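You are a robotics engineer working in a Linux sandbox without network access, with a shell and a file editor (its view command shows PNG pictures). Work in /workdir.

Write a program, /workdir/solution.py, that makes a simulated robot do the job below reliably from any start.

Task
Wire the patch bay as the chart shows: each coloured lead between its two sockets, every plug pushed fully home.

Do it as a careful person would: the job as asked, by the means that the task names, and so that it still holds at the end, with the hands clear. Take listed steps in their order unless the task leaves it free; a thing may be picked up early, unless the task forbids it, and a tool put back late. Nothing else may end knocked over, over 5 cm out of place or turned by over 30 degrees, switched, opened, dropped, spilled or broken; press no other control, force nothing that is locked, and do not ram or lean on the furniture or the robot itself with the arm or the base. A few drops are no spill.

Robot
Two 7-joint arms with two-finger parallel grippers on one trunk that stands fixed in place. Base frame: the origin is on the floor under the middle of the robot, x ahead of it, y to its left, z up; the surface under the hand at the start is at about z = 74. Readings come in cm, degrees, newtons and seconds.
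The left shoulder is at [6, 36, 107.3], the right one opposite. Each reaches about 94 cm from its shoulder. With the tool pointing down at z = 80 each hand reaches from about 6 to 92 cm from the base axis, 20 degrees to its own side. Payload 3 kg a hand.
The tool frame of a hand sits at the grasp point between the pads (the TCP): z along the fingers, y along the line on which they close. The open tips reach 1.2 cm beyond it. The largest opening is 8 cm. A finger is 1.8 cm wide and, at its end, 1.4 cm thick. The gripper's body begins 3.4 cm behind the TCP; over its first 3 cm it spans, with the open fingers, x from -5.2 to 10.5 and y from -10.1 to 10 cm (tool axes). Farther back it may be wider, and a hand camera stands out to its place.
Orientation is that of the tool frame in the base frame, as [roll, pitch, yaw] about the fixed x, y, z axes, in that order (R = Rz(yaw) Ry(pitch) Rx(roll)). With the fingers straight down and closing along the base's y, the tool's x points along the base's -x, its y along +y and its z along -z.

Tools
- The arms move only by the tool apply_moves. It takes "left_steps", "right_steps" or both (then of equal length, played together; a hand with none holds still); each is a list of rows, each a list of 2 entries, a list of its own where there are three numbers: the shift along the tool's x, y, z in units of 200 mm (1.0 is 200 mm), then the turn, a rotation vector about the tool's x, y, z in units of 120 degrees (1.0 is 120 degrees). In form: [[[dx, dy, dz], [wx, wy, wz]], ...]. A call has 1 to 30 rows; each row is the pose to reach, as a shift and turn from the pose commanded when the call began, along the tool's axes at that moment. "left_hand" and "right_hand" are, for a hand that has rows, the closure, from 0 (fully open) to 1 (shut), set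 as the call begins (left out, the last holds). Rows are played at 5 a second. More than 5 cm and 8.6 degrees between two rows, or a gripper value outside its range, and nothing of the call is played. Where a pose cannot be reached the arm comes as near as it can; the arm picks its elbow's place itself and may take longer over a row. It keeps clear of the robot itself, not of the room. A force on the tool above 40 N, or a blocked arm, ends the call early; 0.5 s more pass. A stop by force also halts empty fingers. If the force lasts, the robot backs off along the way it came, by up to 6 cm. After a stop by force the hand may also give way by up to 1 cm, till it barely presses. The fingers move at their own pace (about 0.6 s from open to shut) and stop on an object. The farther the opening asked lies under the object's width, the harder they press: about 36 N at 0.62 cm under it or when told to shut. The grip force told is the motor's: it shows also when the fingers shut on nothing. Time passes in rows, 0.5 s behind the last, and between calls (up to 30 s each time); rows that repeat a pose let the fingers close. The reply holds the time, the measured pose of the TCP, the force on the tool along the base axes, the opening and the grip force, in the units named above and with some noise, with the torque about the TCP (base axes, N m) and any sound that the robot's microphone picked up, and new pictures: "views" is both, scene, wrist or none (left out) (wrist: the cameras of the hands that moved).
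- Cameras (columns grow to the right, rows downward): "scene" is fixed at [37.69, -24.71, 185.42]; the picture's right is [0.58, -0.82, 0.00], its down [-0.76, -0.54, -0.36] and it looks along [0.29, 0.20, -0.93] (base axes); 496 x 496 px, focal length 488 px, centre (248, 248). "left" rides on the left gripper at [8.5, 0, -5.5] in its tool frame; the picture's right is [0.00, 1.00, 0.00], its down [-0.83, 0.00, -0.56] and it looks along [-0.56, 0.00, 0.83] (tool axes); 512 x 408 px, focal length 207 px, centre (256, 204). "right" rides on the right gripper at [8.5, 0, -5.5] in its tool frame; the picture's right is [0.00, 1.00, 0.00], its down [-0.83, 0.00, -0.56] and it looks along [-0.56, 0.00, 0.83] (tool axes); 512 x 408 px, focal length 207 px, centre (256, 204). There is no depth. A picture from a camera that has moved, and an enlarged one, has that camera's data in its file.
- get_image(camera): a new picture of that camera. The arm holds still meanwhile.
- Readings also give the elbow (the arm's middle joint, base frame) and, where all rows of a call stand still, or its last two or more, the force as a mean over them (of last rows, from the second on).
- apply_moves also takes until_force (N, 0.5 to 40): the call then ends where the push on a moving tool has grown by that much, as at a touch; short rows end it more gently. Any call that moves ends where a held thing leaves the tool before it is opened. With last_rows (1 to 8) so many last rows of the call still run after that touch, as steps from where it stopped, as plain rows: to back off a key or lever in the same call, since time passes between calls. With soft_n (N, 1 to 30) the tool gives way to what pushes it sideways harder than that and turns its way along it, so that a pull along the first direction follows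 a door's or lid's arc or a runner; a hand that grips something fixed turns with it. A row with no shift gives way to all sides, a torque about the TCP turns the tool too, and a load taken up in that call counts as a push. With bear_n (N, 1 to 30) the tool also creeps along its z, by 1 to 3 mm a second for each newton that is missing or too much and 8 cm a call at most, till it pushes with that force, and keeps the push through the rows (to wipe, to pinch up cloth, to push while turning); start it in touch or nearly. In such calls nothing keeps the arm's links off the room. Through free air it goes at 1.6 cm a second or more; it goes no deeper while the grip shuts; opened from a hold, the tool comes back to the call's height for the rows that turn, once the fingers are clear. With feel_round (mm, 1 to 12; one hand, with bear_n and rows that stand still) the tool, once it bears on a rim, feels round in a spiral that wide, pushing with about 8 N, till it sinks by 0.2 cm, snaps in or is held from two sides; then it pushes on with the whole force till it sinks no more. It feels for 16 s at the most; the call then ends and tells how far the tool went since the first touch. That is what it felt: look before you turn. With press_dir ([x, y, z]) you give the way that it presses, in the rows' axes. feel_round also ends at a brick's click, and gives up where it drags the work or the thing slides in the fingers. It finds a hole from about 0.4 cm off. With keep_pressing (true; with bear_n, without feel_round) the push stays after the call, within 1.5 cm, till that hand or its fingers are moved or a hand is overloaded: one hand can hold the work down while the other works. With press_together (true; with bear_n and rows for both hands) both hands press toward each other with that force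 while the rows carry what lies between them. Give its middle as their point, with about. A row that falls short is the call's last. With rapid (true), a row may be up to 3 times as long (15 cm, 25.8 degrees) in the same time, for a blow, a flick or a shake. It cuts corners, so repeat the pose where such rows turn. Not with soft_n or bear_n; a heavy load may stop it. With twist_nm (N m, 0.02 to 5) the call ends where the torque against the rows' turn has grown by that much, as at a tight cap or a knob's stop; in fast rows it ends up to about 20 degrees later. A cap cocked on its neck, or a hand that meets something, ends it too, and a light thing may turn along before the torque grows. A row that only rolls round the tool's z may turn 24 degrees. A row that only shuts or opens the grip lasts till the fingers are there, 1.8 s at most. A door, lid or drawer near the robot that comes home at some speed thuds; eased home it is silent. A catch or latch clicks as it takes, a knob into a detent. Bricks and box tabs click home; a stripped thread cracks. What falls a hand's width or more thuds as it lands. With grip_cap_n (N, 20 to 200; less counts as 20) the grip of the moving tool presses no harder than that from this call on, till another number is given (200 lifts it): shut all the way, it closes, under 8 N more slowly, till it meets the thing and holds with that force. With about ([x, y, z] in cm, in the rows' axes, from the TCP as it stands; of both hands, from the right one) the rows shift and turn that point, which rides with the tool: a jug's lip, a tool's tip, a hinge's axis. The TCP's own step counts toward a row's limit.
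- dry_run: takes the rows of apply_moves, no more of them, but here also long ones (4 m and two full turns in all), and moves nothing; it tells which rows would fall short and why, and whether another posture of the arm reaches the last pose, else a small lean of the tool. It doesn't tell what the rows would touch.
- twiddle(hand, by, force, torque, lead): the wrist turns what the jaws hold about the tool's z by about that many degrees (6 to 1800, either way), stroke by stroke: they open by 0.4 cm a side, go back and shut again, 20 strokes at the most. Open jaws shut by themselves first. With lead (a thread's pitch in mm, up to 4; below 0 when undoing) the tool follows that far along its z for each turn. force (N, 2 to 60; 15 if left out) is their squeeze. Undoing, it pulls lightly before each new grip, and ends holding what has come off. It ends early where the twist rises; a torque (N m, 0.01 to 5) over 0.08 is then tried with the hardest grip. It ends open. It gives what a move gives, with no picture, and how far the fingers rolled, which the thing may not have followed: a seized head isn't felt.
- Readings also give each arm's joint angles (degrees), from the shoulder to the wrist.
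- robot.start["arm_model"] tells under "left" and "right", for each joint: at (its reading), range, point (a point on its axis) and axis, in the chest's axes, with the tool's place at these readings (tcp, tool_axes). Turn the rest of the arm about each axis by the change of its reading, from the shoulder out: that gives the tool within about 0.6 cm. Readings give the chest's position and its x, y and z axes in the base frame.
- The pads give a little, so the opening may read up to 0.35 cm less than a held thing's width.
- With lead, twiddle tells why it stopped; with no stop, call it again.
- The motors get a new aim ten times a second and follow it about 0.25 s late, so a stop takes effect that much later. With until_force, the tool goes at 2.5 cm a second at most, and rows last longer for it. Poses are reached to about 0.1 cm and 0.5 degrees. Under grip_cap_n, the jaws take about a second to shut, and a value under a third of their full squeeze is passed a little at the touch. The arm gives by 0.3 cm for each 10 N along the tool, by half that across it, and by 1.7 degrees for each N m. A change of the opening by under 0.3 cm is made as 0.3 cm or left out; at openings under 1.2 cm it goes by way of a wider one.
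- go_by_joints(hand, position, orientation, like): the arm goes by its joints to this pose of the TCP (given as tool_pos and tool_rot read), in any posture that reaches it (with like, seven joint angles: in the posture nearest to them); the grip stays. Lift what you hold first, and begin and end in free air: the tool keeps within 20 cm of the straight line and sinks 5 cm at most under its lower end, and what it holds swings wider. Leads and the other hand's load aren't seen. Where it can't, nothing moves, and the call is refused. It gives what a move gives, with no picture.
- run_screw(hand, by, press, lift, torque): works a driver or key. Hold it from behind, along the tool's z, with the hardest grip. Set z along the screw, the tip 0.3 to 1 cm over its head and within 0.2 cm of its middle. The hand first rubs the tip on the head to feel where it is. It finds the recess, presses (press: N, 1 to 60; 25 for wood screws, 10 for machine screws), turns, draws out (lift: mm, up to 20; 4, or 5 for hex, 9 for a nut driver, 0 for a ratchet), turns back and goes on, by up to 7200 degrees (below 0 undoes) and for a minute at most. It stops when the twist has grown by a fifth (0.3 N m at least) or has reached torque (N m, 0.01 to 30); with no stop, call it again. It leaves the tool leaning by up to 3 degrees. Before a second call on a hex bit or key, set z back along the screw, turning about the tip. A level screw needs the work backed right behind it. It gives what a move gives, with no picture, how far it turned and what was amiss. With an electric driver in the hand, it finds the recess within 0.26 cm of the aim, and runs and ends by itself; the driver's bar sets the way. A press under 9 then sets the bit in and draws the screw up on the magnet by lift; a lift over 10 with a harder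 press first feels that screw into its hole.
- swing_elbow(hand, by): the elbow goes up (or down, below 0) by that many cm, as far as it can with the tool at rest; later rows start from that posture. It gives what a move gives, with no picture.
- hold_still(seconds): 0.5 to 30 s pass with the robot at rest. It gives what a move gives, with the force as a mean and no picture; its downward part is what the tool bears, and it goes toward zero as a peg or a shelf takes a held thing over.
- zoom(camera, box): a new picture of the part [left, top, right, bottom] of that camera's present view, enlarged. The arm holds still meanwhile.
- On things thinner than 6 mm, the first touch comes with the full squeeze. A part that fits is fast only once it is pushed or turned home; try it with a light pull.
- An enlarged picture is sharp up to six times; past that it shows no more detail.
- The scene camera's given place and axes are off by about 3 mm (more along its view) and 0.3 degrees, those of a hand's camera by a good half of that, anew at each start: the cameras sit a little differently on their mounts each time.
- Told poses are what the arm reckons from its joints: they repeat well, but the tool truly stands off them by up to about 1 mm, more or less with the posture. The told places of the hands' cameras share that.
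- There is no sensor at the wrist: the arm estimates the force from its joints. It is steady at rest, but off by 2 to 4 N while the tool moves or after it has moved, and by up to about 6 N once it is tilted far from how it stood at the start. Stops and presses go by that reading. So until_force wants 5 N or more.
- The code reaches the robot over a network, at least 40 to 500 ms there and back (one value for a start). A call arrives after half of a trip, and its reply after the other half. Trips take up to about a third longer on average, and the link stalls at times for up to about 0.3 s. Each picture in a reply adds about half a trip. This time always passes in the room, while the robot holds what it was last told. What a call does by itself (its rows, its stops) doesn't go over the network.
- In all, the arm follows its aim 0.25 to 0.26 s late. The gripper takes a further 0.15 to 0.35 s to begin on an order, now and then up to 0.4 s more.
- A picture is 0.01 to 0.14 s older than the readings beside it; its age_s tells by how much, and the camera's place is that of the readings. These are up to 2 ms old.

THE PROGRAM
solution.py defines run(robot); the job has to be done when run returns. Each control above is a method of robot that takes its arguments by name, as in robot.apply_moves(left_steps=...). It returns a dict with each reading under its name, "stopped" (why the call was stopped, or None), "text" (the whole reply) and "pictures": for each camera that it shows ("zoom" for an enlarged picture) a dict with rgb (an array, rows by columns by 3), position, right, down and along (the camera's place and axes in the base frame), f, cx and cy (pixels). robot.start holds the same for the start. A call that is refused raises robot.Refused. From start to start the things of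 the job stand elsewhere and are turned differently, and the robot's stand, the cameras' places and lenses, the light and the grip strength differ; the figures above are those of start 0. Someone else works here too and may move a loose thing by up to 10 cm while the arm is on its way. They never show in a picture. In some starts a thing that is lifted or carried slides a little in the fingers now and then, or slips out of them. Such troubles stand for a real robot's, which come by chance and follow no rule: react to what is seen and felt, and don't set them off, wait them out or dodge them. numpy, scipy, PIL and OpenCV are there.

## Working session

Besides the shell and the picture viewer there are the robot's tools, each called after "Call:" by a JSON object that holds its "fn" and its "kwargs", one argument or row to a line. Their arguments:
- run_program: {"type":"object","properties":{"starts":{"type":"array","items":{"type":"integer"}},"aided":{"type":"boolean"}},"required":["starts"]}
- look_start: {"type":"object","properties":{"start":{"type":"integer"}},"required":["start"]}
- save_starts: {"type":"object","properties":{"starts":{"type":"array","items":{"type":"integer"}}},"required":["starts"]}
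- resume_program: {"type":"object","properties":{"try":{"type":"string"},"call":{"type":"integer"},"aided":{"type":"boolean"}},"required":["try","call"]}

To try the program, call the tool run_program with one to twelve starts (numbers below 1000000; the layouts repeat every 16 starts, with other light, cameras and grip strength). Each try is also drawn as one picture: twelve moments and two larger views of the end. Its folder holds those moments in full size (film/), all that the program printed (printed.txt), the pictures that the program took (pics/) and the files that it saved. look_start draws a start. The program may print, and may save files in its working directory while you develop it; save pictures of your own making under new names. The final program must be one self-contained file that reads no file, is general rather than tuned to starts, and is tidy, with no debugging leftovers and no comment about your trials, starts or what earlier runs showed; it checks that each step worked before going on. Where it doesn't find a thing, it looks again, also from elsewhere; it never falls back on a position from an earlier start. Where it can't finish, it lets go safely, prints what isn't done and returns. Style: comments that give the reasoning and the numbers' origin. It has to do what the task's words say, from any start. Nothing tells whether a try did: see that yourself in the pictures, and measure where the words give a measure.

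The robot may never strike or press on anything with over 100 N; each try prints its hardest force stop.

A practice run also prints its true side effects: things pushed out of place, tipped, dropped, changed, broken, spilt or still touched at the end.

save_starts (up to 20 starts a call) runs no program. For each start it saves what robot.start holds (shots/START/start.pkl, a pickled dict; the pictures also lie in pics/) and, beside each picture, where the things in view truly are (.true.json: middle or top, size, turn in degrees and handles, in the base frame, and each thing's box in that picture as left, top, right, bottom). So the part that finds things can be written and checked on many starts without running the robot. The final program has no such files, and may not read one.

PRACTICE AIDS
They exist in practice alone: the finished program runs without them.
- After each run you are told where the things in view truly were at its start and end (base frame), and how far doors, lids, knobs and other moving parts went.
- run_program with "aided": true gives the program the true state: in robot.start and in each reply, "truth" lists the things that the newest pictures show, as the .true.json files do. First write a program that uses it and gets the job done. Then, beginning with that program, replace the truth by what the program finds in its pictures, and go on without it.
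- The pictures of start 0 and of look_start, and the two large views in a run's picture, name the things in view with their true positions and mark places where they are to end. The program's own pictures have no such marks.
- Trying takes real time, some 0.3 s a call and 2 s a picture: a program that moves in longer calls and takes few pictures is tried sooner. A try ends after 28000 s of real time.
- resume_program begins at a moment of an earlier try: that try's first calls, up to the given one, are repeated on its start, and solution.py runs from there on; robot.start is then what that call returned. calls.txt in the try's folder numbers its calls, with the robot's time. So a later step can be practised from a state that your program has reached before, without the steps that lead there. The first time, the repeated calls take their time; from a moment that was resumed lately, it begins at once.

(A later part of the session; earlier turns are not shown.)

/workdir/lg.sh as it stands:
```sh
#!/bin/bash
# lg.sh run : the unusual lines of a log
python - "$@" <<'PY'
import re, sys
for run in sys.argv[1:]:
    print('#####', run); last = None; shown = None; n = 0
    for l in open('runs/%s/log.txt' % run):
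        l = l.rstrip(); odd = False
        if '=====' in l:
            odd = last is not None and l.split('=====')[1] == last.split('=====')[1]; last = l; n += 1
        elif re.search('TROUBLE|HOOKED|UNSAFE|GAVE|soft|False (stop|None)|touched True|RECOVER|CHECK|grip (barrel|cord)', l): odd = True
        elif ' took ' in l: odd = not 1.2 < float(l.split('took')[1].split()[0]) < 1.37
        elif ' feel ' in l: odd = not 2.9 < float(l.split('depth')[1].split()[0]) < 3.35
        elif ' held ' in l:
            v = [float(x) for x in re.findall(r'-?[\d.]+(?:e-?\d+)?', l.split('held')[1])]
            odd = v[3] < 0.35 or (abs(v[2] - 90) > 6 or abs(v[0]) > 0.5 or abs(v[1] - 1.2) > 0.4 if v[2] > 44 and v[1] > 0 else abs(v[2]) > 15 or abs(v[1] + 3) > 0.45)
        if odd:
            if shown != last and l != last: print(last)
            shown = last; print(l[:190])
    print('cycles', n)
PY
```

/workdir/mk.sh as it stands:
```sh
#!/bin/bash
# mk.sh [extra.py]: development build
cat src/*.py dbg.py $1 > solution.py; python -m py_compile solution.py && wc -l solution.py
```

```bash
cd /workdir && cat src/50_plug.py src/60_arms.py
```

```text
# ---------------------------------------------------------------- the plugs

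class PlugGauge:
    """Rates how well a plug of one colour, at many trial poses at once, fits one view."""

    def __init__(self, view, colour, near, edge):
        self.view, self.edge = view, edge       # edge: how far in and out of an outline to compare
        blur = max(0.5 * edge * view.scale(near), 0.5)
        layers = np.dstack([view.paint(colour), 0.6 * view.light, view.tint])
        self.layers = cv2.GaussianBlur(layers, (0, 0), blur)

    def probe(self, centre, axis, along, across):
        """The layers at places along and across each trial plug, as seen from the camera."""
        side = unit(np.cross(axis, centre - self.view.eye))
        along, across = np.broadcast_arrays(along, across)
        points = (centre[:, None] + along[..., None] * axis[:, None]
                  + across[..., None] * side[:, None])
        return self.view.sample(self.layers, points)

    def strip(self, centre, axis, start, end, across):
        return self.probe(centre, axis, np.linspace(start, end, 6), across).mean(1)

    def side(self, centre, axis, sign, start=-1.3):
        """Fall of the colour across one side of the barrel."""
        inner, outer = (self.strip(centre, axis, start, 1.3, sign * (BARREL_R + d))
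                        for d in (-self.edge, self.edge))
        return (inner - outer)[:, 0]

    def end(self, centre, axis, sign):
        """Fall of the colour across the barrel's front (1) or rear (-1) end."""
        # Seen at a slant an end is a half ellipse; the nearer is notched by the pin or boot.
        cosine = sign * (unit(centre - self.view.eye) * axis).sum(1, keepdims=True)
        slant = cosine / np.sqrt(np.maximum(1 - cosine ** 2, 0.05))
        middle = slant * np.where(slant > 0, BARREL_R, PIN_R if sign > 0 else BOOT_R)
        corner = np.abs(slant) * np.sqrt(BARREL_R ** 2 - 0.5 ** 2)
        outline = BARREL_HALF + np.hstack([corner, middle, corner])
        inner, outer = (self.probe(centre, axis, sign * (outline + d), np.array([-0.5, 0, 0.5]))
                        for d in (-1.3 * self.edge, 1.3 * self.edge))
        return (inner - outer)[..., 0].mean(1)

    def pin(self, centre, axis):
        """Contrast of any kind along the pin's two sides: it mirrors what is around it."""
        steps = [np.linalg.norm((self.strip(centre, axis, 2.3, 4.2, sign * (PIN_R - self.edge))
                                 - self.strip(centre, axis, 2.3, 4.2, sign * (PIN_R + self.edge)))[:, 1:],
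                                axis=1) for sign in (-1, 1)]
        return np.tanh(2.5 * np.array(steps)).mean(0)

    def boot(self, centre, axis):
        """How much darker the boot is than the barrel."""
        barrel = self.strip(centre, axis, -1.0, 1.0, 0.0)
        return np.tanh(2.5 * (barrel - self.strip(centre, axis, -2.1, -2.5, 0.0))[:, 1])

    def bare(self, centre, axis):
        """How much less of the colour the pin has than the barrel; a cord has as much."""
        barrel = self.strip(centre, axis, -1.0, 1.0, 0.0)[:, 0]
        pin = [self.strip(centre, axis, 2.8, 4.0, across)[:, 0] for across in (-0.25, 0.0, 0.25)]
        return barrel - np.max(pin, 0)

    def outline(self, centre, axis):
        return np.array([part(centre, axis, sign) for part in (self.side, self.end) for sign in (1, -1)])

    def whole(self, centre, axis):
        return (self.outline(centre, axis).mean(0) + 0.15 * self.pin(centre, axis)
                + 0.15 * self.boot(centre, axis) + 0.15 * self.bare(centre, axis))

    def verdict(self, centre, axis):
        """Low if any one part of a plug is missing: the geometric mean of all parts."""
        parts = np.vstack([self.outline(centre, axis), self.pin(centre, axis),
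                           self.boot(centre, axis), self.bare(centre, axis)])
        self.parts = parts.ravel()  #DBG
        return np.exp(np.log(np.clip(parts, 0.01, 0.7)).mean(0))


def climb(rate, start, steps, rounds=9):
    """Maximum of a function of many rows at once, by a shrinking pattern search."""
    best, steps = np.array(start, float), np.array(steps, float)
    pattern = grid(*[(-1.0, 0.0, 1.0)] * len(best))
    for _ in range(rounds):
        trials = best + pattern * steps
        best = trials[rate(trials).argmax()]
        steps *= 0.72
    return best


def plug_line(pose):
    """Barrel centres and pin directions of poses: x, y, z, bearing and rise of the pin."""
    rise = np.radians(pose[:, 4:])
    return pose[:, :3], np.cos(rise) * heading(pose[:, 3]) + np.sin(rise) * UP


class Plug:
    def __init__(self, pose, rating):
        self.pose, self.rating = pose, rating
        self.centre, self.axis = (v[0] for v in plug_line(pose[None]))

    def points(self, start=BOOT_END, end=PIN_TIP):
        return self.centre + np.arange(start, end, 0.5)[:, None] * self.axis

    def apart(self, other):
        return np.linalg.norm(self.centre - other.centre)

    def cord(self):
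        """About where its half of a lead that lies doubled up runs: 16 cm straight on."""
        return self.points(BOOT_END - 16, BOOT_END)

    def clearance(self, points):
        """How far points that come from above stay from the plug's surface, negative inside."""
        along = np.clip((points - self.centre) @ self.axis, BOOT_END, PIN_TIP)
        radius = np.where(np.abs(along) < BARREL_HALF + 0.2, BARREL_R, BOOT_R)
        offset = points - self.centre - along[:, None] * self.axis
        offset[:, 2] = np.maximum(offset[:, 2], 0)
        return np.linalg.norm(offset, axis=1) - radius


def barrel_blobs(view, colour, near):
    """Pixels where a patch thicker than a cord has more of the colour than its surroundings."""
    scale = view.scale(near)
    paint = cv2.GaussianBlur(view.paint(colour), (0, 0), 0.12 * scale)

    def opened(cm):
        size = (int(cm * scale) | 1,) * 2
        return cv2.morphologyEx(paint, cv2.MORPH_OPEN, cv2.getStructuringElement(cv2.MORPH_ELLIPSE, size))

    lump = cv2.GaussianBlur(opened(0.7) - opened(2.8), (0, 0), 0.5 * scale)
    peaks = (lump == cv2.dilate(lump, np.ones((int(2.5 * scale) | 1,) * 2))) & (lump > 0.12)
    rows, columns = np.nonzero(peaks)
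    order = np.argsort(-lump[rows, columns])[:10]
    return np.column_stack([columns, rows])[order]


def find_plugs(view, colour, near, height=TABLE + BARREL_R):
    """Plugs of that colour that lie flat with their axis at that height, the clearest first."""
    gauge = PlugGauge(view, colour, near, 0.22)
    shifts = np.arange(-0.75, 0.8, 0.25)
    plugs = []
    for pixel in barrel_blobs(view, colour, near):
        if view.ray(pixel)[2] > -0.3:
            continue
        x, y, z = view.at_height(pixel, height)
        trials = grid(x + shifts, y + shifts, [z], np.arange(0, 360, 8), [0])
        pose = trials[gauge.whole(*plug_line(trials)).argmax()]
        pose = climb(lambda p: gauge.whole(*plug_line(np.insert(p, [2, 3], [z, 0], 1))),
                     pose[[0, 1, 3]], [0.12, 0.12, 4])
        pose = np.insert(pose, [2, 3], [z, 0])
        line = plug_line(pose[None])
        plug = Plug(pose, gauge.verdict(*line)[0])
        plug.parts = gauge.parts  #DBG
        plugs.append(plug)
    return sorted(plugs, key=lambda plug: -plug.rating)


def fix_plug(wide, close, colour, plug):
    """Full pose of a plug found in the wide view, from that and a close view from elsewhere."""
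    gauges = [PlugGauge(wide, colour, plug.centre, 0.2), PlugGauge(close, colour, plug.centre, 0.15)]

    def rate(poses):
        centre, axis = plug_line(poses)
        lowest = centre[:, 2] + np.minimum(PIN_TIP * axis[:, 2] - PIN_R, -BARREL_HALF * np.abs(axis[:, 2]) - BARREL_R)
        return (sum(gauge.whole(centre, axis) for gauge in gauges)
                - 0.5 * np.maximum(TABLE - 0.1 - lowest, 0) - 0.0005 * np.abs(poses[:, 4]))

    # Its height is open so far: try all along the wide view's line of sight.
    pixel = wide.pixel(plug.centre)
    trials = np.array([[*wide.at_height(pixel, z), plug.pose[3] + swing, rise] for z, swing, rise in
                       grid(np.arange(TABLE + 0.3, TABLE + 9, 0.15), [-10, -5, 0, 5, 10], np.arange(-45, 31, 7.5))])
    pose = climb(rate, trials[rate(trials).argmax()], [0.15, 0.15, 0.15, 3, 5], 11)
    return Plug(pose, gauges[1].verdict(*plug_line(pose[None]))[0])


def outline_points(pieces):
    """Rows (along, across, normal along, normal across) on both halves of straight pieces of outline."""
    rows = []
    for start, end, count in pieces:
        along, across = unit(np.subtract(end, start))
        rows += [[a, sign * c, -across, sign * along] for a, c in np.linspace(start, end, count) for sign in (1, -1)]
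    return np.array(rows)


# What shows of a plug beside the fingers, when they hold its pin and when they hold its barrel.
REAR_OUTLINE = outline_points([((-2.5, 0.28), (-1.8, 0.38), 3), ((-BARREL_HALF, 0.55), (-BARREL_HALF, 0.6), 2),
                               ((-1.35, BARREL_R), (1.35, BARREL_R), 8), ((BARREL_HALF, 0.6), (BARREL_HALF, 0.45), 2)])
FRONT_OUTLINE = outline_points([((0.55, BARREL_R), (1.35, BARREL_R), 4), ((BARREL_HALF, 0.6), (BARREL_HALF, 0.45), 2),
                                ((1.9, PIN_R), (4.2, PIN_R), 8), ((PIN_TIP, 0.15), (PIN_TIP, 0.05), 2)])


def held_plug(view, colour, position, axes, by_pin):
    """Barrel centre, pin direction (both in tool axes) and rating of a plug seen from the side.

    The pads keep it in the plane between them.  A trial pose is the axis' distance from
    the TCP, the barrel's place along that axis, and the angle from tool x toward tool z.
    """
    outline = REAR_OUTLINE if by_pin else FRONT_OUTLINE

    def line(poses):
        angle = np.radians(poses[:, 2:])
        axis = np.cos(angle) * [1, 0, 0] + np.sin(angle) * [0, 0, 1]
        return poses[:, :1] * np.cross(axis, [0, 1, 0]) + poses[:, 1:2] * axis, axis

    def rate(gauge, poses):
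        centre, axis = line(poses)
        inner, outer, beyond = (
            gauge.probe(position + centre @ axes.T, axis @ axes.T, *(outline[:, :2] + out * outline[:, 2:]).T)
            for out in gauge.edge * np.array([-1, 1, 3]))
        # Any step counts alike, or the pin's glint would outweigh its outline; outside all is even.
        step, unevenness = (np.tanh(np.linalg.norm((a - b)[..., 1:], axis=2) / 0.12)
                            for a, b in ((inner, outer), (outer, beyond)))
        barrel = np.abs(outline[:, 0]) <= BARREL_HALF
        # Only the barrel has the colour: elsewhere it is the cord, crossing in front.
        step *= np.where(barrel, 1, 1 - inner[..., 0])
        return (0.7 * (step - 0.7 * unevenness).mean(1) + 0.3 * (inner - outer)[:, barrel, 0].mean(1)
                - 0.002 * np.abs(poses[:, 2] - (0 if by_pin else 90)))

    if by_pin:
        trials = grid(np.arange(-1.0, 1.5, 0.15), np.arange(-5.2, -0.5, 0.15), np.arange(-105, 61, 4))
    else:
        trials = grid(np.arange(-1.2, 1.3, 0.15), np.arange(0.2, 3.2, 0.15), np.arange(45, 136, 3))
    rough, fine = (PlugGauge(view, colour, position, edge) for edge in (0.14, 0.07))
    ratings = np.concatenate([rate(rough, part) for part in np.array_split(trials, 4)])
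    pose = climb(lambda poses: rate(fine, poses), trials[ratings.argmax()], [0.06, 0.06, 1.5])
    centre, axis = line(pose[None])
    say('held', pose, rate(fine, pose[None]))  #DBG
    return centre[0], axis[0], rate(fine, pose[None])[0]


def barrel_top(view, bay, colour, socket):
    """Height over the panel of the edge between a standing plug's barrel and boot; None if it is hidden."""
    mouth, up = bay.socket(socket), bay.axes[:, 2]
    gauge = PlugGauge(view, colour, mouth, 0.08)
    heights = np.arange(SEATED_TOP - 0.4, SEATED_TOP + 3.0, 0.02)
    # The edge that shows is the near side of the boot's foot.
    toward = view.eye - mouth
    edge = mouth + BOOT_R * unit(toward - (toward @ up) * up) + heights[:, None] * up

    def layers(start, end, aside):
        axis = np.tile(up, (len(edge), 1))
        return np.array([gauge.probe(edge, axis, np.linspace(start, end, 4), across)
                         for across in (-aside, 0, aside)])

    barrel, boot = layers(-0.7, -0.1, 0.3), layers(0.15, 0.7, 0.15)
    coloured = barrel[..., 0].mean(2).min(0) - boot[..., 0].mean(2).max(0)
    plain = np.maximum(coloured, 0) * ramp(barrel[1, :, :, 1].mean(1) - boot[1, :, :, 1].max(1), 0.0, 0.3)
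    step = (layers(-0.1, -0.02, 0.15) - layers(0.02, 0.1, 0.15))[..., 1].mean((0, 2))
    best = (plain * step).argmax()
    return heights[best] if plain[best] > 0.3 else None


def cord_entry(view, colour, plug, bay):
    """Where the plug's cord runs under the bay, if it seems to."""
    paint = cv2.GaussianBlur(view.paint(colour), (0, 0), 0.7)
    corners = (BAY_HALF + 0.45) * np.array([[-1, -1], [-1, 1], [1, 1], [1, -1], [-1, -1]])
    touches = []
    for start, end in zip(corners, corners[1:]):
        foot = bay.world(np.linspace(start, end, int(np.linalg.norm(end - start) / 0.1)))
        foot[:, 2] = TABLE + 0.2
        # The foot of a face that is turned away is hidden by the bay itself.
        if (view.eye - foot[0]) @ (bay.world((start + end) / 2) - bay.origin) > 0:
            strength = view.sample(paint, foot[None])[0]
            touches += list(foot[(strength > np.percentile(strength, 25) + 0.3) & view.shows(foot)])
    boot = plug.centre + BOOT_END * plug.axis
    touches = sorted((p for p in touches if (p - boot) @ plug.axis < 0 and np.linalg.norm(p - boot) < 22),
                     key=lambda p: np.linalg.norm(p - boot))
    if not touches:
        return None
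    # Of the lead's two halves, this plug's is the one more in line with it.
    entry = min(touches, key=lambda p: np.linalg.norm(p - boot) + 3 * abs(np.cross(p - boot, plug.axis)[2]))
    # It may run along the foot for a while: then it goes under at the far end of that run.
    for point in touches:
        if np.linalg.norm(point - entry) < 0.6 and np.linalg.norm(point - boot) > np.linalg.norm(entry - boot):
            entry = point
    return entry


# ----------------------------------------------------------------- the arms

HANDS = ("left", "right")
SIDE = {"left": 1, "right": -1}
OTHER = {"left": "right", "right": "left"}
DOWN = np.diag([-1.0, 1.0, -1.0])       # fingers down, camera on the robot's side
ROW_SHIFT, ROW_TURN = 4.6, 8.2          # just inside what one row may do


def hand_pose(position, yaw=0.0, pitch=0.0, roll=0.0):
    """A hand's pose: TCP, yaw about the vertical from DOWN, then pitch and roll in tool axes."""
    return np.array([*position, yaw, pitch, roll], float)


def tool_axes(pose):
    return turn("z", pose[3]) @ DOWN @ turn("y", pose[4]) @ turn("x", pose[5])


def shifted(pose, shift):
    return pose + np.r_[shift, 0, 0, 0]


def at_height(pose, z):
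    return shifted(pose, (z - pose[2]) * UP)


class Arms:
    """Moves the hands through poses in the base frame, and takes their cameras' pictures."""

    def __init__(self, robot):
        self.robot = robot
        self.now = dict(robot.start)
        self.yaw = {hand: 0.0 for hand in HANDS}        # last aim, to count whole turns
        self.camera_error = {hand: np.zeros(6) for hand in HANDS}
        self.first_view = {hand: View(robot.start["pictures"][hand]) for hand in HANDS}
        self.first_pose = {hand: self.pose(hand) for hand in HANDS}
        self.shoulder = {hand: np.array(robot.start["arm_model"][hand]["point"][0]) for hand in HANDS}

    def call(self, name, **arguments):
        try:
            reply = getattr(self.robot, name)(**arguments)
        except self.robot.Refused as refusal:
            raise Trouble(f"{name} was refused: {refusal}") from None
        self.now.update(reply)
        TRACE(self, name, arguments, reply)  #DBG
        return reply

    def pose(self, hand):
        axes = turn("xyz", self.now[hand + "_tool_rot"])
        yaw, pitch, roll = Rotation.from_matrix(DOWN @ axes).as_euler("ZYX", degrees=True)
        return hand_pose(self.now[hand + "_tool_pos"], self.yaw[hand] + wrap(-yaw - self.yaw[hand]), pitch, roll)

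    def width(self, hand):
        return self.now[hand + "_gripper_width"]

    def stretch(self, hand, point):
        """Level distance from the shoulder."""
        return np.linalg.norm((point[:3] - self.shoulder[hand])[:2])

    def yaw_for(self, hand, point, direction):
        """The yaw that lays tool x along a direction, and the degrees of wrist travel left there."""
        # The last joint turns 164 degrees each way from a middle that lies 45 degrees off the arm's bearing.
        middle = bearing(point - self.shoulder[hand]) - 45 * SIDE[hand]
        off = wrap(bearing(direction) - 180 - middle)
        return middle + off, 164 - abs(off)

    def play(self, rows, openings=None, **options):
        """One call of apply_moves with these poses as its rows."""
        arguments = {hand + "_hand": 1 - width / 8 for hand, width in (openings or {}).items()}
        for hand, poses in rows.items():
            start = self.pose(hand)
            back = tool_axes(start).T
            arguments[hand + "_steps"] = [
                [(back @ (pose - start)[:3] / 20).tolist(),
                 (np.degrees(Rotation.from_matrix(back @ tool_axes(pose)).as_rotvec()) / 120).tolist()]
                for pose in poses]
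            self.yaw[hand] = poses[-1][3]
        return self.call("apply_moves", **arguments, **options)

    def move(self, paths, step=ROW_SHIFT, openings=None, **options):
        """Take each hand through its list of poses, leg by leg in step with the other.

        A stop is a Trouble, unless a touch was asked for: then it gives True.
        """
        last = {hand: self.pose(hand) for hand in paths}
        rows = {hand: [] for hand in paths}
        for leg in range(max(map(len, paths.values()))):
            goals = {hand: path[min(leg, len(path) - 1)] for hand, path in paths.items()}
            changes = [goals[hand] - last[hand] for hand in paths]
            count = max(max(np.linalg.norm(d[:3]) / step, (np.hypot(d[3], d[4]) + abs(d[5])) / ROW_TURN)
                        for d in changes)
            for hand in paths:
                rows[hand] += list(np.linspace(last[hand], goals[hand], int(count + 0.97) + 1)[1:])
            last = goals
        # One row at rest lets the arm settle for a picture.  21 rows stay under half a turn.
        rows = {hand: rows[hand] + [last[hand]] for hand in paths}
        total = len(rows[next(iter(paths))])
        for part in np.array_split(np.arange(total), -(-total // 21)):
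            stop = self.play({hand: [rows[hand][i] for i in part] for hand in paths}, openings, **options)["stopped"]
            if stop and "until_force" in options:
                return True
            if stop:
                raise Trouble(stop)
        return False

    def arrive(self, hand, pose):
        """Make sure that the hand is where it was sent."""
        miss = self.pose(hand) - pose
        if np.linalg.norm(miss[:3]) > 0.5 or np.abs(miss[3:]).max() > 2.5:
            raise Trouble(f"the {hand} hand fell short by {np.round(miss, 1)}")

    def joints(self, hand):
        return np.array(self.now[hand + "_joint angles"])

    def force(self, hand):
        return np.array(self.now[hand + "_force"])

    def go_by_joints(self, hand, pose, like):
        angles = Rotation.from_matrix(tool_axes(pose)).as_euler("xyz", degrees=True)
        reply = self.call("go_by_joints", hand=hand, position=pose[:3].tolist(), orientation=angles.tolist(), like=like)
        self.yaw[hand] = pose[3]
        if reply["stopped"]:
            raise Trouble(reply["stopped"])

    def grip(self, hand, width):
        self.play({hand: [self.pose(hand)]}, {hand: width})

    def look(self, hand, target=None, radius=None):
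        """A picture by the hand's camera, enlarged to radius cm around a target if one is given."""
        if target is None:
            picture = self.call("get_image", camera=hand)["pictures"][hand]
        else:
            # The camera rides with the tool, so carry the target back to the first picture's pose.
            pose, first, view = self.pose(hand), self.first_pose[hand], self.first_view[hand]
            point = first[:3] + tool_axes(first) @ tool_axes(pose).T @ (target - pose[:3])
            size = np.array(view.grey.shape[::-1])
            half = size / 2 * np.clip(radius * view.scale(point) / (size[1] / 2), 1 / 6, 0.98)
            middle = np.clip(view.pixel(point), half, size - half)
            box = np.r_[middle - half, middle + half].astype(int).tolist()
            picture = self.call("zoom", camera=hand, box=box)["pictures"]["zoom"]
        return View(picture).corrected(self.camera_error[hand])
```

```bash
cd /workdir && cp -r src src_v4 && ./mk.sh && nproc
```

```text
1679 solution.py
2
```

Call:
{"fn": "run_program", "kwargs": {
  "starts": [65,68]
}}

```text
start 65: the program ran to its end; ended at 1052 s after 486 calls; force stops 1, the hardest at 40 N; side effects: none; picture: runs/030_start65/film.png
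truly, at the start (base frame, cm): red patch lead middle [81.1, 26.4, 74.3]; red plug middle [70.5, 27.5, 74.7], turned -82.0 degrees; red plug middle [70.6, 23.3, 74.7], turned -76.0 degrees; blue patch lead middle [57.9, -35.1, 74.3]; blue plug middle [46.7, -31.4, 74.7], turned -76.0 degrees; blue plug middle [47.5, -35.5, 74.7], turned 95.0 degrees; yellow patch lead middle [56.2, -24.1, 74.3]; yellow plug middle [46.3, -17.9, 74.7], turned 45.0 degrees; yellow plug middle [44.7, -21.8, 74.7], turned 48.0 degrees; green patch lead middle [79.0, 40.9, 74.3]; green plug middle [67.9, 37.0, 74.7], turned 98.0 degrees; green plug middle [70.1, 33.4, 74.7], turned -48.0 degrees; orange patch lead middle [75.1, -28.1, 74.3]; orange plug middle [63.7, -30.9, 74.7], turned 89.0 degrees; orange plug middle [65.5, -34.7, 74.7], turned 63.0 degrees; purple patch lead middle [65.3, 13.2, 74.3]
truly, at the end (base frame, cm): red patch lead middle [63.3, 5.6, 85.3]; red plug middle [63.2, 5.5, 79.5], turned 1.0 degrees; red plug middle [71.2, 9.5, 79.5], turned 48.0 degrees; blue patch lead middle [68.8, 11.2, 84.0]; blue plug middle [63.3, 9.6, 79.5], turned -4.0 degrees; blue plug middle [71.2, 5.4, 79.5], turned 169.0 degrees; yellow patch lead middle [70.7, -3.4, 82.3]; yellow plug middle [63.1, -6.8, 79.5], turned -6.0 degrees; yellow plug middle [71.2, 1.3, 79.5], turned 148.0 degrees; green patch lead middle [63.7, -5.2, 84.2]; green plug middle [63.2, 1.4, 79.5], turned 2.0 degrees; green plug middle [71.1, -2.8, 79.5], turned 145.0 degrees; orange patch lead middle [69.0, -14.0, 85.3]; orange plug middle [71.1, -6.9, 79.5], turned -135.0 degrees; orange plug middle [63.0, -15.0, 79.5], turned -5.0 degrees; purple patch lead middle [57.6, 2.2, 79.4]
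Not done: the purple lead is not plugged into back socket 6.

start 68: the program ran to its end; ended at 1119 s after 523 calls; force stops 0; side effects: none; picture: runs/030_start68/film.png
truly, at the start (base frame, cm): red patch lead middle [54.7, 24.7, 74.5]; red plug middle [43.2, 23.1, 74.7], turned 109.0 degrees; red plug middle [44.7, 19.2, 74.7], turned -60.0 degrees; blue patch lead middle [76.1, -48.2, 74.3]; blue plug middle [66.2, -42.4, 74.7], turned 49.0 degrees; blue plug middle [64.5, -46.3, 74.7], turned 62.0 degrees; yellow patch lead middle [58.4, -16.8, 74.3]; yellow plug middle [48.2, -11.0, 74.7], turned -106.0 degrees; yellow plug middle [46.9, -15.0, 74.7], turned 69.0 degrees; green patch lead middle [77.7, 37.2, 74.3]; green plug middle [66.0, 37.8, 74.7], turned 75.0 degrees; green plug middle [66.6, 33.7, 74.7], turned -71.0 degrees; orange patch lead middle [63.8, -21.8, 74.4]; orange plug middle [52.5, -23.4, 74.7], turned -155.0 degrees; orange plug middle [53.1, -26.8, 74.7], turned -73.0 degrees; purple patch lead middle [66.8, 23.9, 74.3]
truly, at the end (base frame, cm): red patch lead middle [63.9, 9.9, 82.1]; red plug middle [71.2, 9.0, 79.5], turned -81.0 degrees; red plug middle [64.1, 3.5, 79.5], turned 15.0 degrees; blue patch lead middle [65.8, 9.6, 87.6]; blue plug middle [72.0, 5.0, 79.5], turned -113.0 degrees; blue plug middle [63.3, 7.5, 79.5], turned 8.0 degrees; yellow patch lead middle [65.1, -0.6, 81.8]; yellow plug middle [72.7, 0.9, 79.5], turned -123.0 degrees; yellow plug middle [66.4, -8.6, 79.5], turned -28.0 degrees; green patch lead middle [64.8, -4.1, 86.6]; green plug middle [73.5, -3.1, 79.5], turned -39.0 degrees; green plug middle [64.8, -0.5, 79.5], turned 14.0 degrees; orange patch lead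 middle [66.7, -13.5, 82.6]; orange plug middle [67.9, -16.6, 79.5], turned 91.0 degrees; orange plug middle [74.2, -7.1, 79.5], turned 128.0 degrees; purple patch lead middle [67.3, -12.1, 82.9]
```

```bash
cd /workdir && ls runs | tail -3 && ./lg.sh 030_start65 030_start68
```

```text
029_start55
030_start65
030_start68
##### 030_start65
[14 18s] ===== purple (-1, 4)
[22 37s] grip barrel [ 55.32  17.07  75.31 -32.12  -8.     0.  ] 0.32 2.9 touched False 75.37
[23 38s] RECOVER entry [62.03 12.9  74.2 ]
[26 42s] RECOVER draw [ 61.91  14.4   85.5  -32.3    0.     0.  ] [-0.4 -0.3 -5.7] [ 0.07 -0.05  0.04]
[28 44s] RECOVER draw [ 61.84  14.44  89.   -32.3    0.     0.  ] [ 1.7 -1.5 -6.6] [-0.15 -0.02  0.04]
[30 46s] RECOVER draw [ 61.99  14.47  92.5  -32.3    0.     0.  ] [ 0.4 -1.  -8.7] [-3.58 -0.12  0.11]
[32 48s] RECOVER draw [ 64.99  14.58  96.   -32.3    0.     0.  ] [-1.6 -1.2 -7.1] [-3.59 -0.17  0.36]
[34 50s] RECOVER draw [ 67.99  14.75  99.5  -32.3    0.     0.  ] [-0.8 -0.9 -9.2] [-2.98 -0.14  0.37]
[36 52s] RECOVER draw [ 70.97  14.9  103.   -32.3    0.     0.  ] [-1.2  0.  -8.9] [-1.21 -0.09  0.38]
[38 54s] RECOVER draw [ 72.17  14.98 106.5  -32.3    0.     0.  ] [-0.9 -1.  -7.1] [ 0.1  -0.08  0.06]
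[43 60s] RECOVER drawn [ 0.21 -0.12  0.06 -0.56 -0.08 -0.27] [ 0.1 -0.6  0.9]
[49 77s] ===== purple (-1, 4)
[77 138s] ===== purple (1, 6)
[88 160s] grip pin [ 58.28   4.13  75.99 -98.12   0.   -13.  ] 34.44 2.1 touched True 79.78
[88 160s] TROUBLE something is in the way of the purple plug
[92 171s] ===== purple (1, 6)
[103 192s] grip pin [  58.46    4.13   76.03 -101.34    0.    -13.  ] 34.17 2.1 touched True 79.78
[103 192s] TROUBLE something is in the way of the purple plug
[107 202s] ===== purple (1, 6)
[118 224s] grip barrel [ 57.85   1.2   75.95 -98.16   0.   -13.  ] 33.44 2.9 touched True 79.7
[118 224s] TROUBLE something is in the way of the purple plug
[122 234s] ===== purple (1, 6)
[129 249s] grip pin [  58.42    4.18   75.95 -100.89    0.    -13.  ] 34.78 2.1 touched True 79.79
[129 249s] TROUBLE something is in the way of the purple plug
[133 259s] ===== purple (1, 6)
[148 288s] TROUBLE the fingers missed the purple plug's pin
[152 297s] ===== purple (1, 6)
[163 320s] grip cord [  56.97   -2.27   75.56 -103.46    0.     -4.  ] 21.09 1.1 touched True 79.98
[163 320s] TROUBLE something is in the way of the purple plug
[167 330s] ===== purple (1, 6)
[176 347s] TROUBLE the purple plug is not where it was
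[179 353s] ===== purple (1, 6)
[182 359s] TROUBLE no purple plug was found that the fingers can get at
[189 376s] RECOVER seated grip (-1, 4) [-0.03  0.01  0.05 -0.06  0.    0.4 ] 1.31
[287 605s] ===== yellow (1, 3)
[304 642s] held [-0.51  0.99 95.49] [0.73]
[395 851s] ===== orange (1, 5)
[416 896s] feel [ 0.11 -0.04 -3.51  0.1   1.4  -0.3 ] depth 2.71 False stopped in row 3 (right hand): it sank and bears again, or i 1.31
[417 900s] soft [ 0.08 -0.02 -3.99  0.4   0.6  -0.6 ] depth 3.2 True 1.31
[450 976s] ===== green (1, 4)
[471 1020s] feel [-0.11 -0.09 -3.58  0.6  -0.5  -0.4 ] depth 2.9 True stopped in row 3 (right hand): it sank and bears again, or i 1.28
[484 1043s] CHECK {(-1, 4): [-0.02, -0.02, 2.06], (-1, 2): [-0.02, -0.02, -0.02, 0.0], (1, 1): [-0.02, -0.04, 0.0], (-1, 5): [0.02, 0.02, 0.02, 0.0], (1, 3): [0.02, 0.0], (-1, 1): [-0.02, -0
cycles 20
##### 030_start68
[14 18s] ===== yellow (-1, 5)
[22 40s] grip barrel [ 47.91 -15.31  75.32 -20.41   0.     0.  ] 0.0 2.9 touched False 75.32
[23 42s] RECOVER entry [ 60.53 -20.39  74.2 ]
[27 47s] RECOVER draw [ 59.04 -20.54  91.83 -20.4    0.     0.  ] [  0.8   0.9 -10.6] [-0.25  0.21  0.09]
[29 49s] RECOVER draw [ 59.28 -20.74  95.33 -20.4    0.     0.  ] [ 1.   0.4 -8.9] [-1.7   0.82  0.09]
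[31 51s] RECOVER draw [ 60.98 -21.56  98.83 -20.4    0.     0.  ] [ 0.6  1.5 -9.2] [-1.79  0.83  0.05]
[33 53s] RECOVER draw [ 62.77 -22.39 102.33 -20.4    0.     0.  ] [-1.   0.8 -8.6] [-1.81  0.82  0.14]
[40 62s] RECOVER drawn [-0.58  0.19  0.   -3.02 -0.09  0.65] [ 0.2 -0.5 -1.9]
[46 78s] ===== yellow (-1, 5)
[102 208s] ===== orange (-1, 7)
[128 260s] grip barrel [ 56.32 -30.66  75.54  42.66   0.    -4.  ] 0.6 2.9 touched False 75.59
[130 267s] TROUBLE the fingers missed the orange plug's barrel
[132 271s] ===== orange (-1, 7)
[158 319s] grip cord [ 59.34 -28.22  75.32  39.47   0.     0.  ] 0.0 1.9 touched False 75.29
[160 322s] TROUBLE the fingers missed the orange plug's cord
[162 326s] ===== orange (-1, 7)
[189 375s] RECOVER entry [ 69.3  -19.35  74.2 ]
[193 381s] RECOVER draw [ 69.37 -20.85  97.19  46.7    0.     0.  ] [ 0.2  0.4 -6.8] [ 0.02 -0.03 -0.08]
[195 383s] RECOVER draw [ 69.36 -20.82 100.69  46.7    0.     0.  ] [-1.4  0.  -4.7] [ 0.03 -0.05 -0.09]
[202 392s] RECOVER drawn [ 0.02 -0.08 -0.06 -0.02 -0.52  0.43] [-1.  -0.8 -2.6]
[208 407s] ===== orange (-1, 7)
[236 471s] ===== orange (1, 5)
[261 527s] HOOKED 5 0 [75.97 -6.56 85.46  3.3  -0.1  -0.2 ] [-0.5 -1.3 -2.1]
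[266 536s] ===== red (-1, 2)
[288 591s] feel [ 0.07 -0.1  -3.46  0.    0.5   0.2 ] depth 2.65 False stopped in row 3 (right hand): it sank and bears again, or i 1.27
[289 594s] soft [ 0.09 -0.12 -4.08  0.1  -0.5   0.1 ] depth 3.27 True 1.3
[401 850s] ===== green (1, 4)
[422 893s] feel [ 0.06 -0.04 -3.57 -0.4   0.4   0.8 ] depth 2.89 True stopped in row 3 (right hand): it sank and bears again, or i 1.3
[455 967s] ===== blue (1, 2)
[489 1037s] CHECK {(-1, 5): [0.08, 0.04, 0.08, 0.08], (1, 3): [0.02, 0.04], (-1, 7): [0.0], (1, 5): [1.38, 1.3, 1.4, 1.36], (-1, 2): [0.02, 0.0, 0.02, 0.02], (1, 1): [0.02, 0.06], (-1, 4): [
[496 1057s] RECOVER seated grip (1, 5) [-0.   -0.03  0.02 -0.25 -0.1   0.  ] 1.33
[497 1060s] RECOVER pressed False [-0.04 -0.01 -1.33  0.5  -1.6  -0.  ]
[508 1084s] RECOVER seated grip (1, 4) [-0.02 -0.01  0.03  0.45 -0.1  -0.  ] 1.3
[509 1088s] RECOVER pressed False [ 0.02 -0.06 -0.12 -0.1  -0.7  -0.2 ]
[521 1108s] CHECK {(-1, 5): [0.06, 0.06, 0.08], (1, 3): [0.06, 0.04], (-1, 7): [0.0], (1, 5): [0.04, 0.04], (-1, 2): [0.02, 0.0, 0.0, 0.04], (1, 1): [0.02, 0.06], (-1, 4): [0.06, 0.04, 0.02]
cycles 16
```

View /workdir/runs/030_start65/film.png

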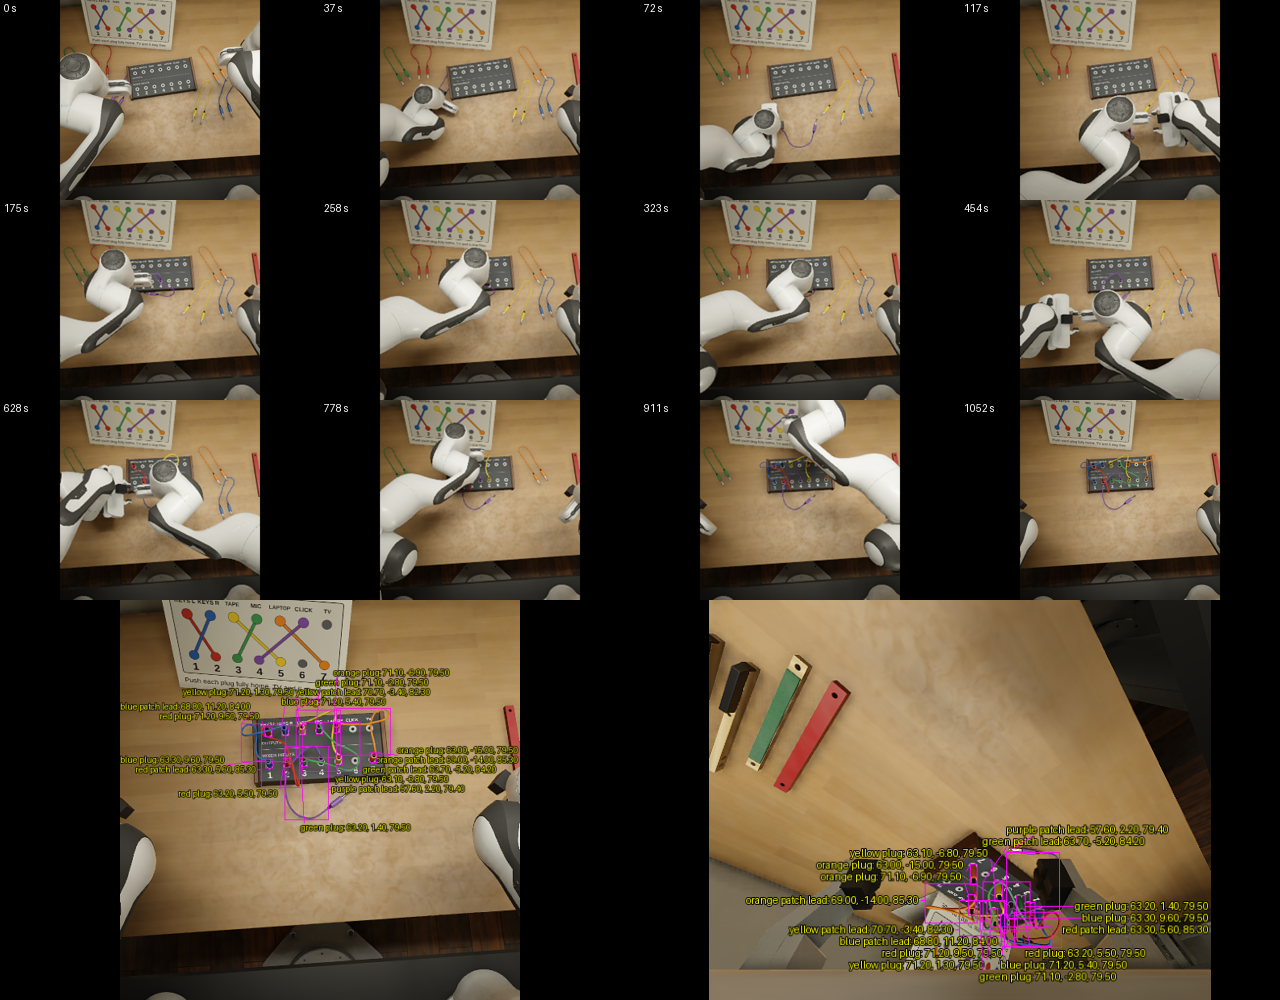

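```bash
cd /workdir && sed -n 1,140p runs/030_start65/log.txt | cut -c1-220
```

```text
[9 12s] calib [(14, [0.01, 0.01]), (11, [-0.02, -0.01]), (11, [-0.01, -0.01]), (14, [-0.01, -0.0]), (14, [-0.01, 0.0]), (14, [0.03, 0.01])]
[9 12s] calib {'left': array([ 0.07, -0.04,  0.62, -0.07, -0.29,  0.06]), 'right': array([ 0.05, -0.13, -0.02, -0.05, -0.22, -0.01])} [64.94 -3.43 79.01  4.93  0.13  0.24] 0.039297758937125886
[11 15s] bay [64.91 -3.48 79.09  4.92  0.28  0.33] 14
[14 18s] chart {'blue': [(-1, 1), (1, 2)], 'red': [(-1, 2), (1, 1)], 'green': [(-1, 3), (1, 4)], 'purple': [(-1, 4), (1, 6)], 'yellow': [(-1, 5), (1, 3)], 'orange': [(-1, 7), (1, 5)]} 32
[14 18s] blue [([48.5, -35.2, 189.4], 0.62), ([47.7, -31.2, 191.2], 0.62)]
[14 18s] red [([71.8, 23.3, 182.2], 0.59), ([71.7, 27.5, 181.8], 0.59)]
[14 18s] green [([69.0, 37.5, 210.9], 0.65), ([71.2, 33.9, 210.7], 0.64)]
[14 18s] purple [([55.5, 17.0, 148.0], 0.65), ([57.7, 20.5, 147.8], 0.64)]
[14 18s] yellow [([47.2, -18.2, 156.9], 0.67), ([45.6, -22.1, 156.6], 0.66)]
[14 18s] orange [([64.7, -30.4, 204.9], 0.6), ([66.4, -34.2, 206.1], 0.57)]
[14 18s] order ['purple', 'red', 'yellow', 'blue', 'orange', 'green']
[14 18s] ===== purple (-1, 4)
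[18 27s] found left [([55.4, 17.0, 74.7, 148.0, 0.0], 0.68), ([57.7, 20.5, 74.7, 147.6, 0.0], 0.68)]
[18 27s] cost 34.0 left pin [55.4  17.01 74.7 ]
[18 27s] cost 26.6 left barrel [55.4  17.01 74.7 ]
[18 27s] cost 30.4 left cord [55.4  17.01 74.7 ]
[18 27s] cost 34.1 left pin [57.69 20.52 74.7 ]
[18 27s] cost 26.7 left barrel [57.69 20.52 74.7 ]
[18 27s] cost 29.2 left cord [57.69 20.52 74.7 ]
[18 27s] cost 37.2 right pin [55.4  17.01 74.7 ]
[18 27s] cost 29.6 right barrel [55.4  17.01 74.7 ]
[18 27s] cost 33.0 right cord [55.4  17.01 74.7 ]
[18 27s] cost 37.6 right pin [57.69 20.52 74.7 ]
[18 27s] cost 30.0 right barrel [57.69 20.52 74.7 ]
[20 31s] fixed [ 55.39  17.02  74.71 147.88  -4.03] 0.7
[22 37s] grip barrel [ 55.32  17.07  75.31 -32.12  -8.     0.  ] 0.32 2.9 touched False 75.37
[23 38s] width 1.25
[23 38s] RECOVER entry [62.03 12.9  74.2 ]
[26 42s] bay [64.96 -3.41 79.02  4.86  0.05  0.34] 25
[26 42s] RECOVER draw [ 61.91  14.4   85.5  -32.3    0.     0.  ] [-0.4 -0.3 -5.7] [ 0.07 -0.05  0.04]
[28 44s] bay [64.84 -3.37 79.04  5.21  0.1   0.27] 29
[28 44s] RECOVER draw [ 61.84  14.44  89.   -32.3    0.     0.  ] [ 1.7 -1.5 -6.6] [-0.15 -0.02  0.04]
[30 46s] bay [63.23 -3.02 79.07 11.72  0.08  0.41] 32
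[30 46s] RECOVER draw [ 61.99  14.47  92.5  -32.3    0.     0.  ] [ 0.4 -1.  -8.7] [-3.58 -0.12  0.11]
[32 48s] bay [63.23 -3.07 79.19 11.74  0.19  0.84] 32
[32 48s] RECOVER draw [ 64.99  14.58  96.   -32.3    0.     0.  ] [-1.6 -1.2 -7.1] [-3.59 -0.17  0.36]
[34 50s] bay [63.54 -3.13 79.21 10.67  0.16  0.86] 32
[34 50s] RECOVER draw [ 67.99  14.75  99.5  -32.3    0.     0.  ] [-0.8 -0.9 -9.2] [-2.98 -0.14  0.37]
[36 52s] bay [64.37 -3.31 79.22  7.29  0.05  0.85] 32
[36 52s] RECOVER draw [ 70.97  14.9  103.   -32.3    0.     0.  ] [-1.2  0.  -8.9] [-1.21 -0.09  0.38]
[38 54s] bay [64.98 -3.44 79.08  4.85  0.    0.18] 32
[38 54s] RECOVER draw [ 72.17  14.98 106.5  -32.3    0.     0.  ] [-0.9 -1.  -7.1] [ 0.1  -0.08  0.06]
[43 60s] bay [65.1  -3.48 79.09  4.28  0.05 -0.12] 32
[43 60s] RECOVER drawn [ 0.21 -0.12  0.06 -0.56 -0.08 -0.27] [ 0.1 -0.6  0.9]
[49 77s] ===== purple (-1, 4)
[53 82s] found left [([44.8, 1.7, 74.7, 283.7, 0.0], 0.61)]
[53 82s] cost 7.8 right pin [44.79  1.67 74.7 ]
[53 82s] cost 27.4 right barrel [44.79  1.67 74.7 ]
[53 82s] cost 32.6 right cord [44.79  1.67 74.7 ]
[55 86s] fixed [ 44.61   2.13  75.17 284.43  -9.26] 0.7
[57 91s] grip pin [ 45.36  -0.78  75.32 104.43   0.     0.  ] 0.0 2.1 touched False 75.39
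[58 92s] width 0.48
[59 96s] spot [38.   -3.76 74.  ]
[62 103s] held [ 0.69 -2.95  7.19] [0.58]
[65 111s] took 1.31 [-0.7, 0.5, 0.7] [2.4, -1.5, -2.8]
[68 117s] held [-0.    1.13 90.58] [0.73]
[70 120s] bay [65.08 -3.63 79.04  4.3   0.26  0.11] 27
[72 128s] feel [ 0.12  0.11 -3.79  0.    0.4   0.  ] depth 3.12 True stopped in row 3 (left hand): it sank and bears again, or is 1.31
[77 138s] ===== purple (1, 6)
[80 144s] found left []
[82 147s] found left []
[84 150s] found left [([57.8, 1.4, 79.6, 75.7, 0.0], 0.61)]
[84 150s] cost 7.8 left pin [57.75  1.39 79.6 ]
[84 150s] cost 28.2 left barrel [57.75  1.39 79.6 ]
[84 150s] cost 30.6 left cord [57.75  1.39 79.6 ]
[86 156s] fixed [58.07  1.13 75.04 81.88  0.62] 0.61425793
[88 160s] grip pin [ 58.28   4.13  75.99 -98.12   0.   -13.  ] 34.44 2.1 touched True 79.78
[88 160s] TROUBLE something is in the way of the purple plug
[92 171s] ===== purple (1, 6)
[95 175s] found left [([64.0, -3.6, 79.6, 135.7, 0.0], 0.5)]
[95 175s] cost 36.2 left barrel [64.   -3.62 79.6 ]
[95 175s] cost 38.9 left cord [64.   -3.62 79.6 ]
[95 175s] cost 36.8 right barrel [64.   -3.62 79.6 ]
[95 175s] cost 39.2 right cord [64.   -3.62 79.6 ]
[97 178s] found left []
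[99 182s] found left [([57.8, 1.4, 79.6, 76.0, 0.0], 0.62)]
[99 182s] cost 17.8 left pin [57.76  1.39 79.6 ]
[99 182s] cost 28.2 left barrel [57.76  1.39 79.6 ]
[99 182s] cost 30.7 left cord [57.76  1.39 79.6 ]
[101 188s] fixed [58.08  1.15 75.03 78.66  1.28] 0.63619155
[103 192s] grip pin [  58.46    4.13   76.03 -101.34    0.    -13.  ] 34.17 2.1 touched True 79.78
[103 192s] TROUBLE something is in the way of the purple plug
[107 202s] ===== purple (1, 6)
[110 207s] found left [([64.0, -3.6, 79.6, 135.4, 0.0], 0.5)]
[110 207s] cost 36.7 left barrel [63.96 -3.64 79.6 ]
[110 207s] cost 39.1 left cord [63.96 -3.64 79.6 ]
[110 207s] cost 37.4 right barrel [63.96 -3.64 79.6 ]
[110 207s] cost 39.5 right cord [63.96 -3.64 79.6 ]
[112 210s] found left []
[114 213s] found left [([57.7, 1.4, 79.6, 75.7, 0.0], 0.62)]
[114 213s] cost 28.2 left barrel [57.74  1.39 79.6 ]
[114 213s] cost 30.6 left cord [57.74  1.39 79.6 ]
[116 219s] fixed [58.06  1.17 75.02 81.84  0.19] 0.6085403
[118 224s] grip barrel [ 57.85   1.2   75.95 -98.16   0.   -13.  ] 33.44 2.9 touched True 79.7
[118 224s] TROUBLE something is in the way of the purple plug
[122 234s] ===== purple (1, 6)
[125 238s] found left [([64.0, -3.7, 79.6, 135.7, 0.0], 0.51), ([56.5, 3.2, 79.6, 73.9, 0.0], 0.5)]
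[125 238s] cost 35.4 left barrel [64.   -3.67 79.6 ]
[125 238s] cost 38.3 left cord [64.   -3.67 79.6 ]
[125 238s] cost 12.5 left pin [56.5   3.15 79.6 ]
[125 238s] cost 32.7 left barrel [56.5   3.15 79.6 ]
[125 238s] cost 34.6 left cord [56.5   3.15 79.6 ]
[125 238s] cost 36.0 right barrel [64.   -3.67 79.6 ]
[125 238s] cost 38.6 right cord [64.   -3.67 79.6 ]
[127 245s] fixed [58.07  1.19 75.04 79.11 -0.29] 0.6364621
[129 249s] grip pin [  58.42    4.18   75.95 -100.89    0.    -13.  ] 34.78 2.1 touched True 79.79
[129 249s] TROUBLE something is in the way of the purple plug
[133 259s] ===== purple (1, 6)
[136 264s] found left [([64.1, -3.7, 79.6, 134.8, 0.0], 0.52)]
[136 264s] cost 33.9 left barrel [64.07 -3.72 79.6 ]
[136 264s] cost 35.3 left cord [64.07 -3.72 79.6 ]
[136 264s] cost 34.5 right barrel [64.07 -3.72 79.6 ]
[136 264s] cost 35.6 right cord [64.07 -3.72 79.6 ]
[138 267s] found left []
[140 271s] found left []
[142 275s] found left [([57.8, 1.4, 79.6, 76.0, 0.0], 0.62), ([62.8, -3.5, 79.6, 239.4, 0.0], 0.45)]
[142 275s] cost 38.2 left barrel [57.75  1.41 79.6 ]
[142 275s] cost 30.6 left cord [57.75  1.41 79.6 ]
[142 275s] cost 23.7 left pin [62.8  -3.55 79.6 ]
[142 275s] cost 43.5 left cord [62.8  -3.55 79.6 ]
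[142 275s] cost 45.7 right pin [62.8  -3.55 79.6 ]
[142 275s] cost 44.4 right cord [62.8  -3.55 79.6 ]
[144 280s] fixed [ 62.81  -3.22  80.34 230.1   16.53] 0.42399752
[146 285s] grip pin [61.03 -5.36 81.81 50.1   8.53  0.  ] 7.49 2.1 touched False 81.8
[147 286s] width 0.0
[148 288s] TROUBLE the fingers missed the purple plug's pin
[152 297s] ===== purple (1, 6)
[155 304s] found left []
[157 307s] found left []
[159 310s] found left [([57.6, 1.7, 79.6, 78.6, 0.0], 0.62), ([62.9, -2.9, 79.6, 200.9, 0.0], 0.48)]
[159 310s] cost 38.2 left barrel [57.59  1.68 79.6 ]
[159 310s] cost 30.6 left cord [57.59  1.68 79.6 ]
[159 310s] cost 38.6 left barrel [62.85 -2.94 79.6 ]
[159 310s] cost 40.6 left cord [62.85 -2.94 79.6 ]
[159 310s] cost 39.3 right barrel [62.85 -2.94 79.6 ]
[159 310s] cost 41.4 right cord [62.85 -2.94 79.6 ]
[161 316s] fixed [57.92  1.51 75.05 76.54  1.64] 0.6705759
[163 320s] grip cord [  56.97   -2.27   75.56 -103.46    0.     -4.  ] 21.09 1.1 touched True 79.98
[163 320s] TROUBLE something is in the way of the purple plug
[167 330s] ===== purple (1, 6)
```

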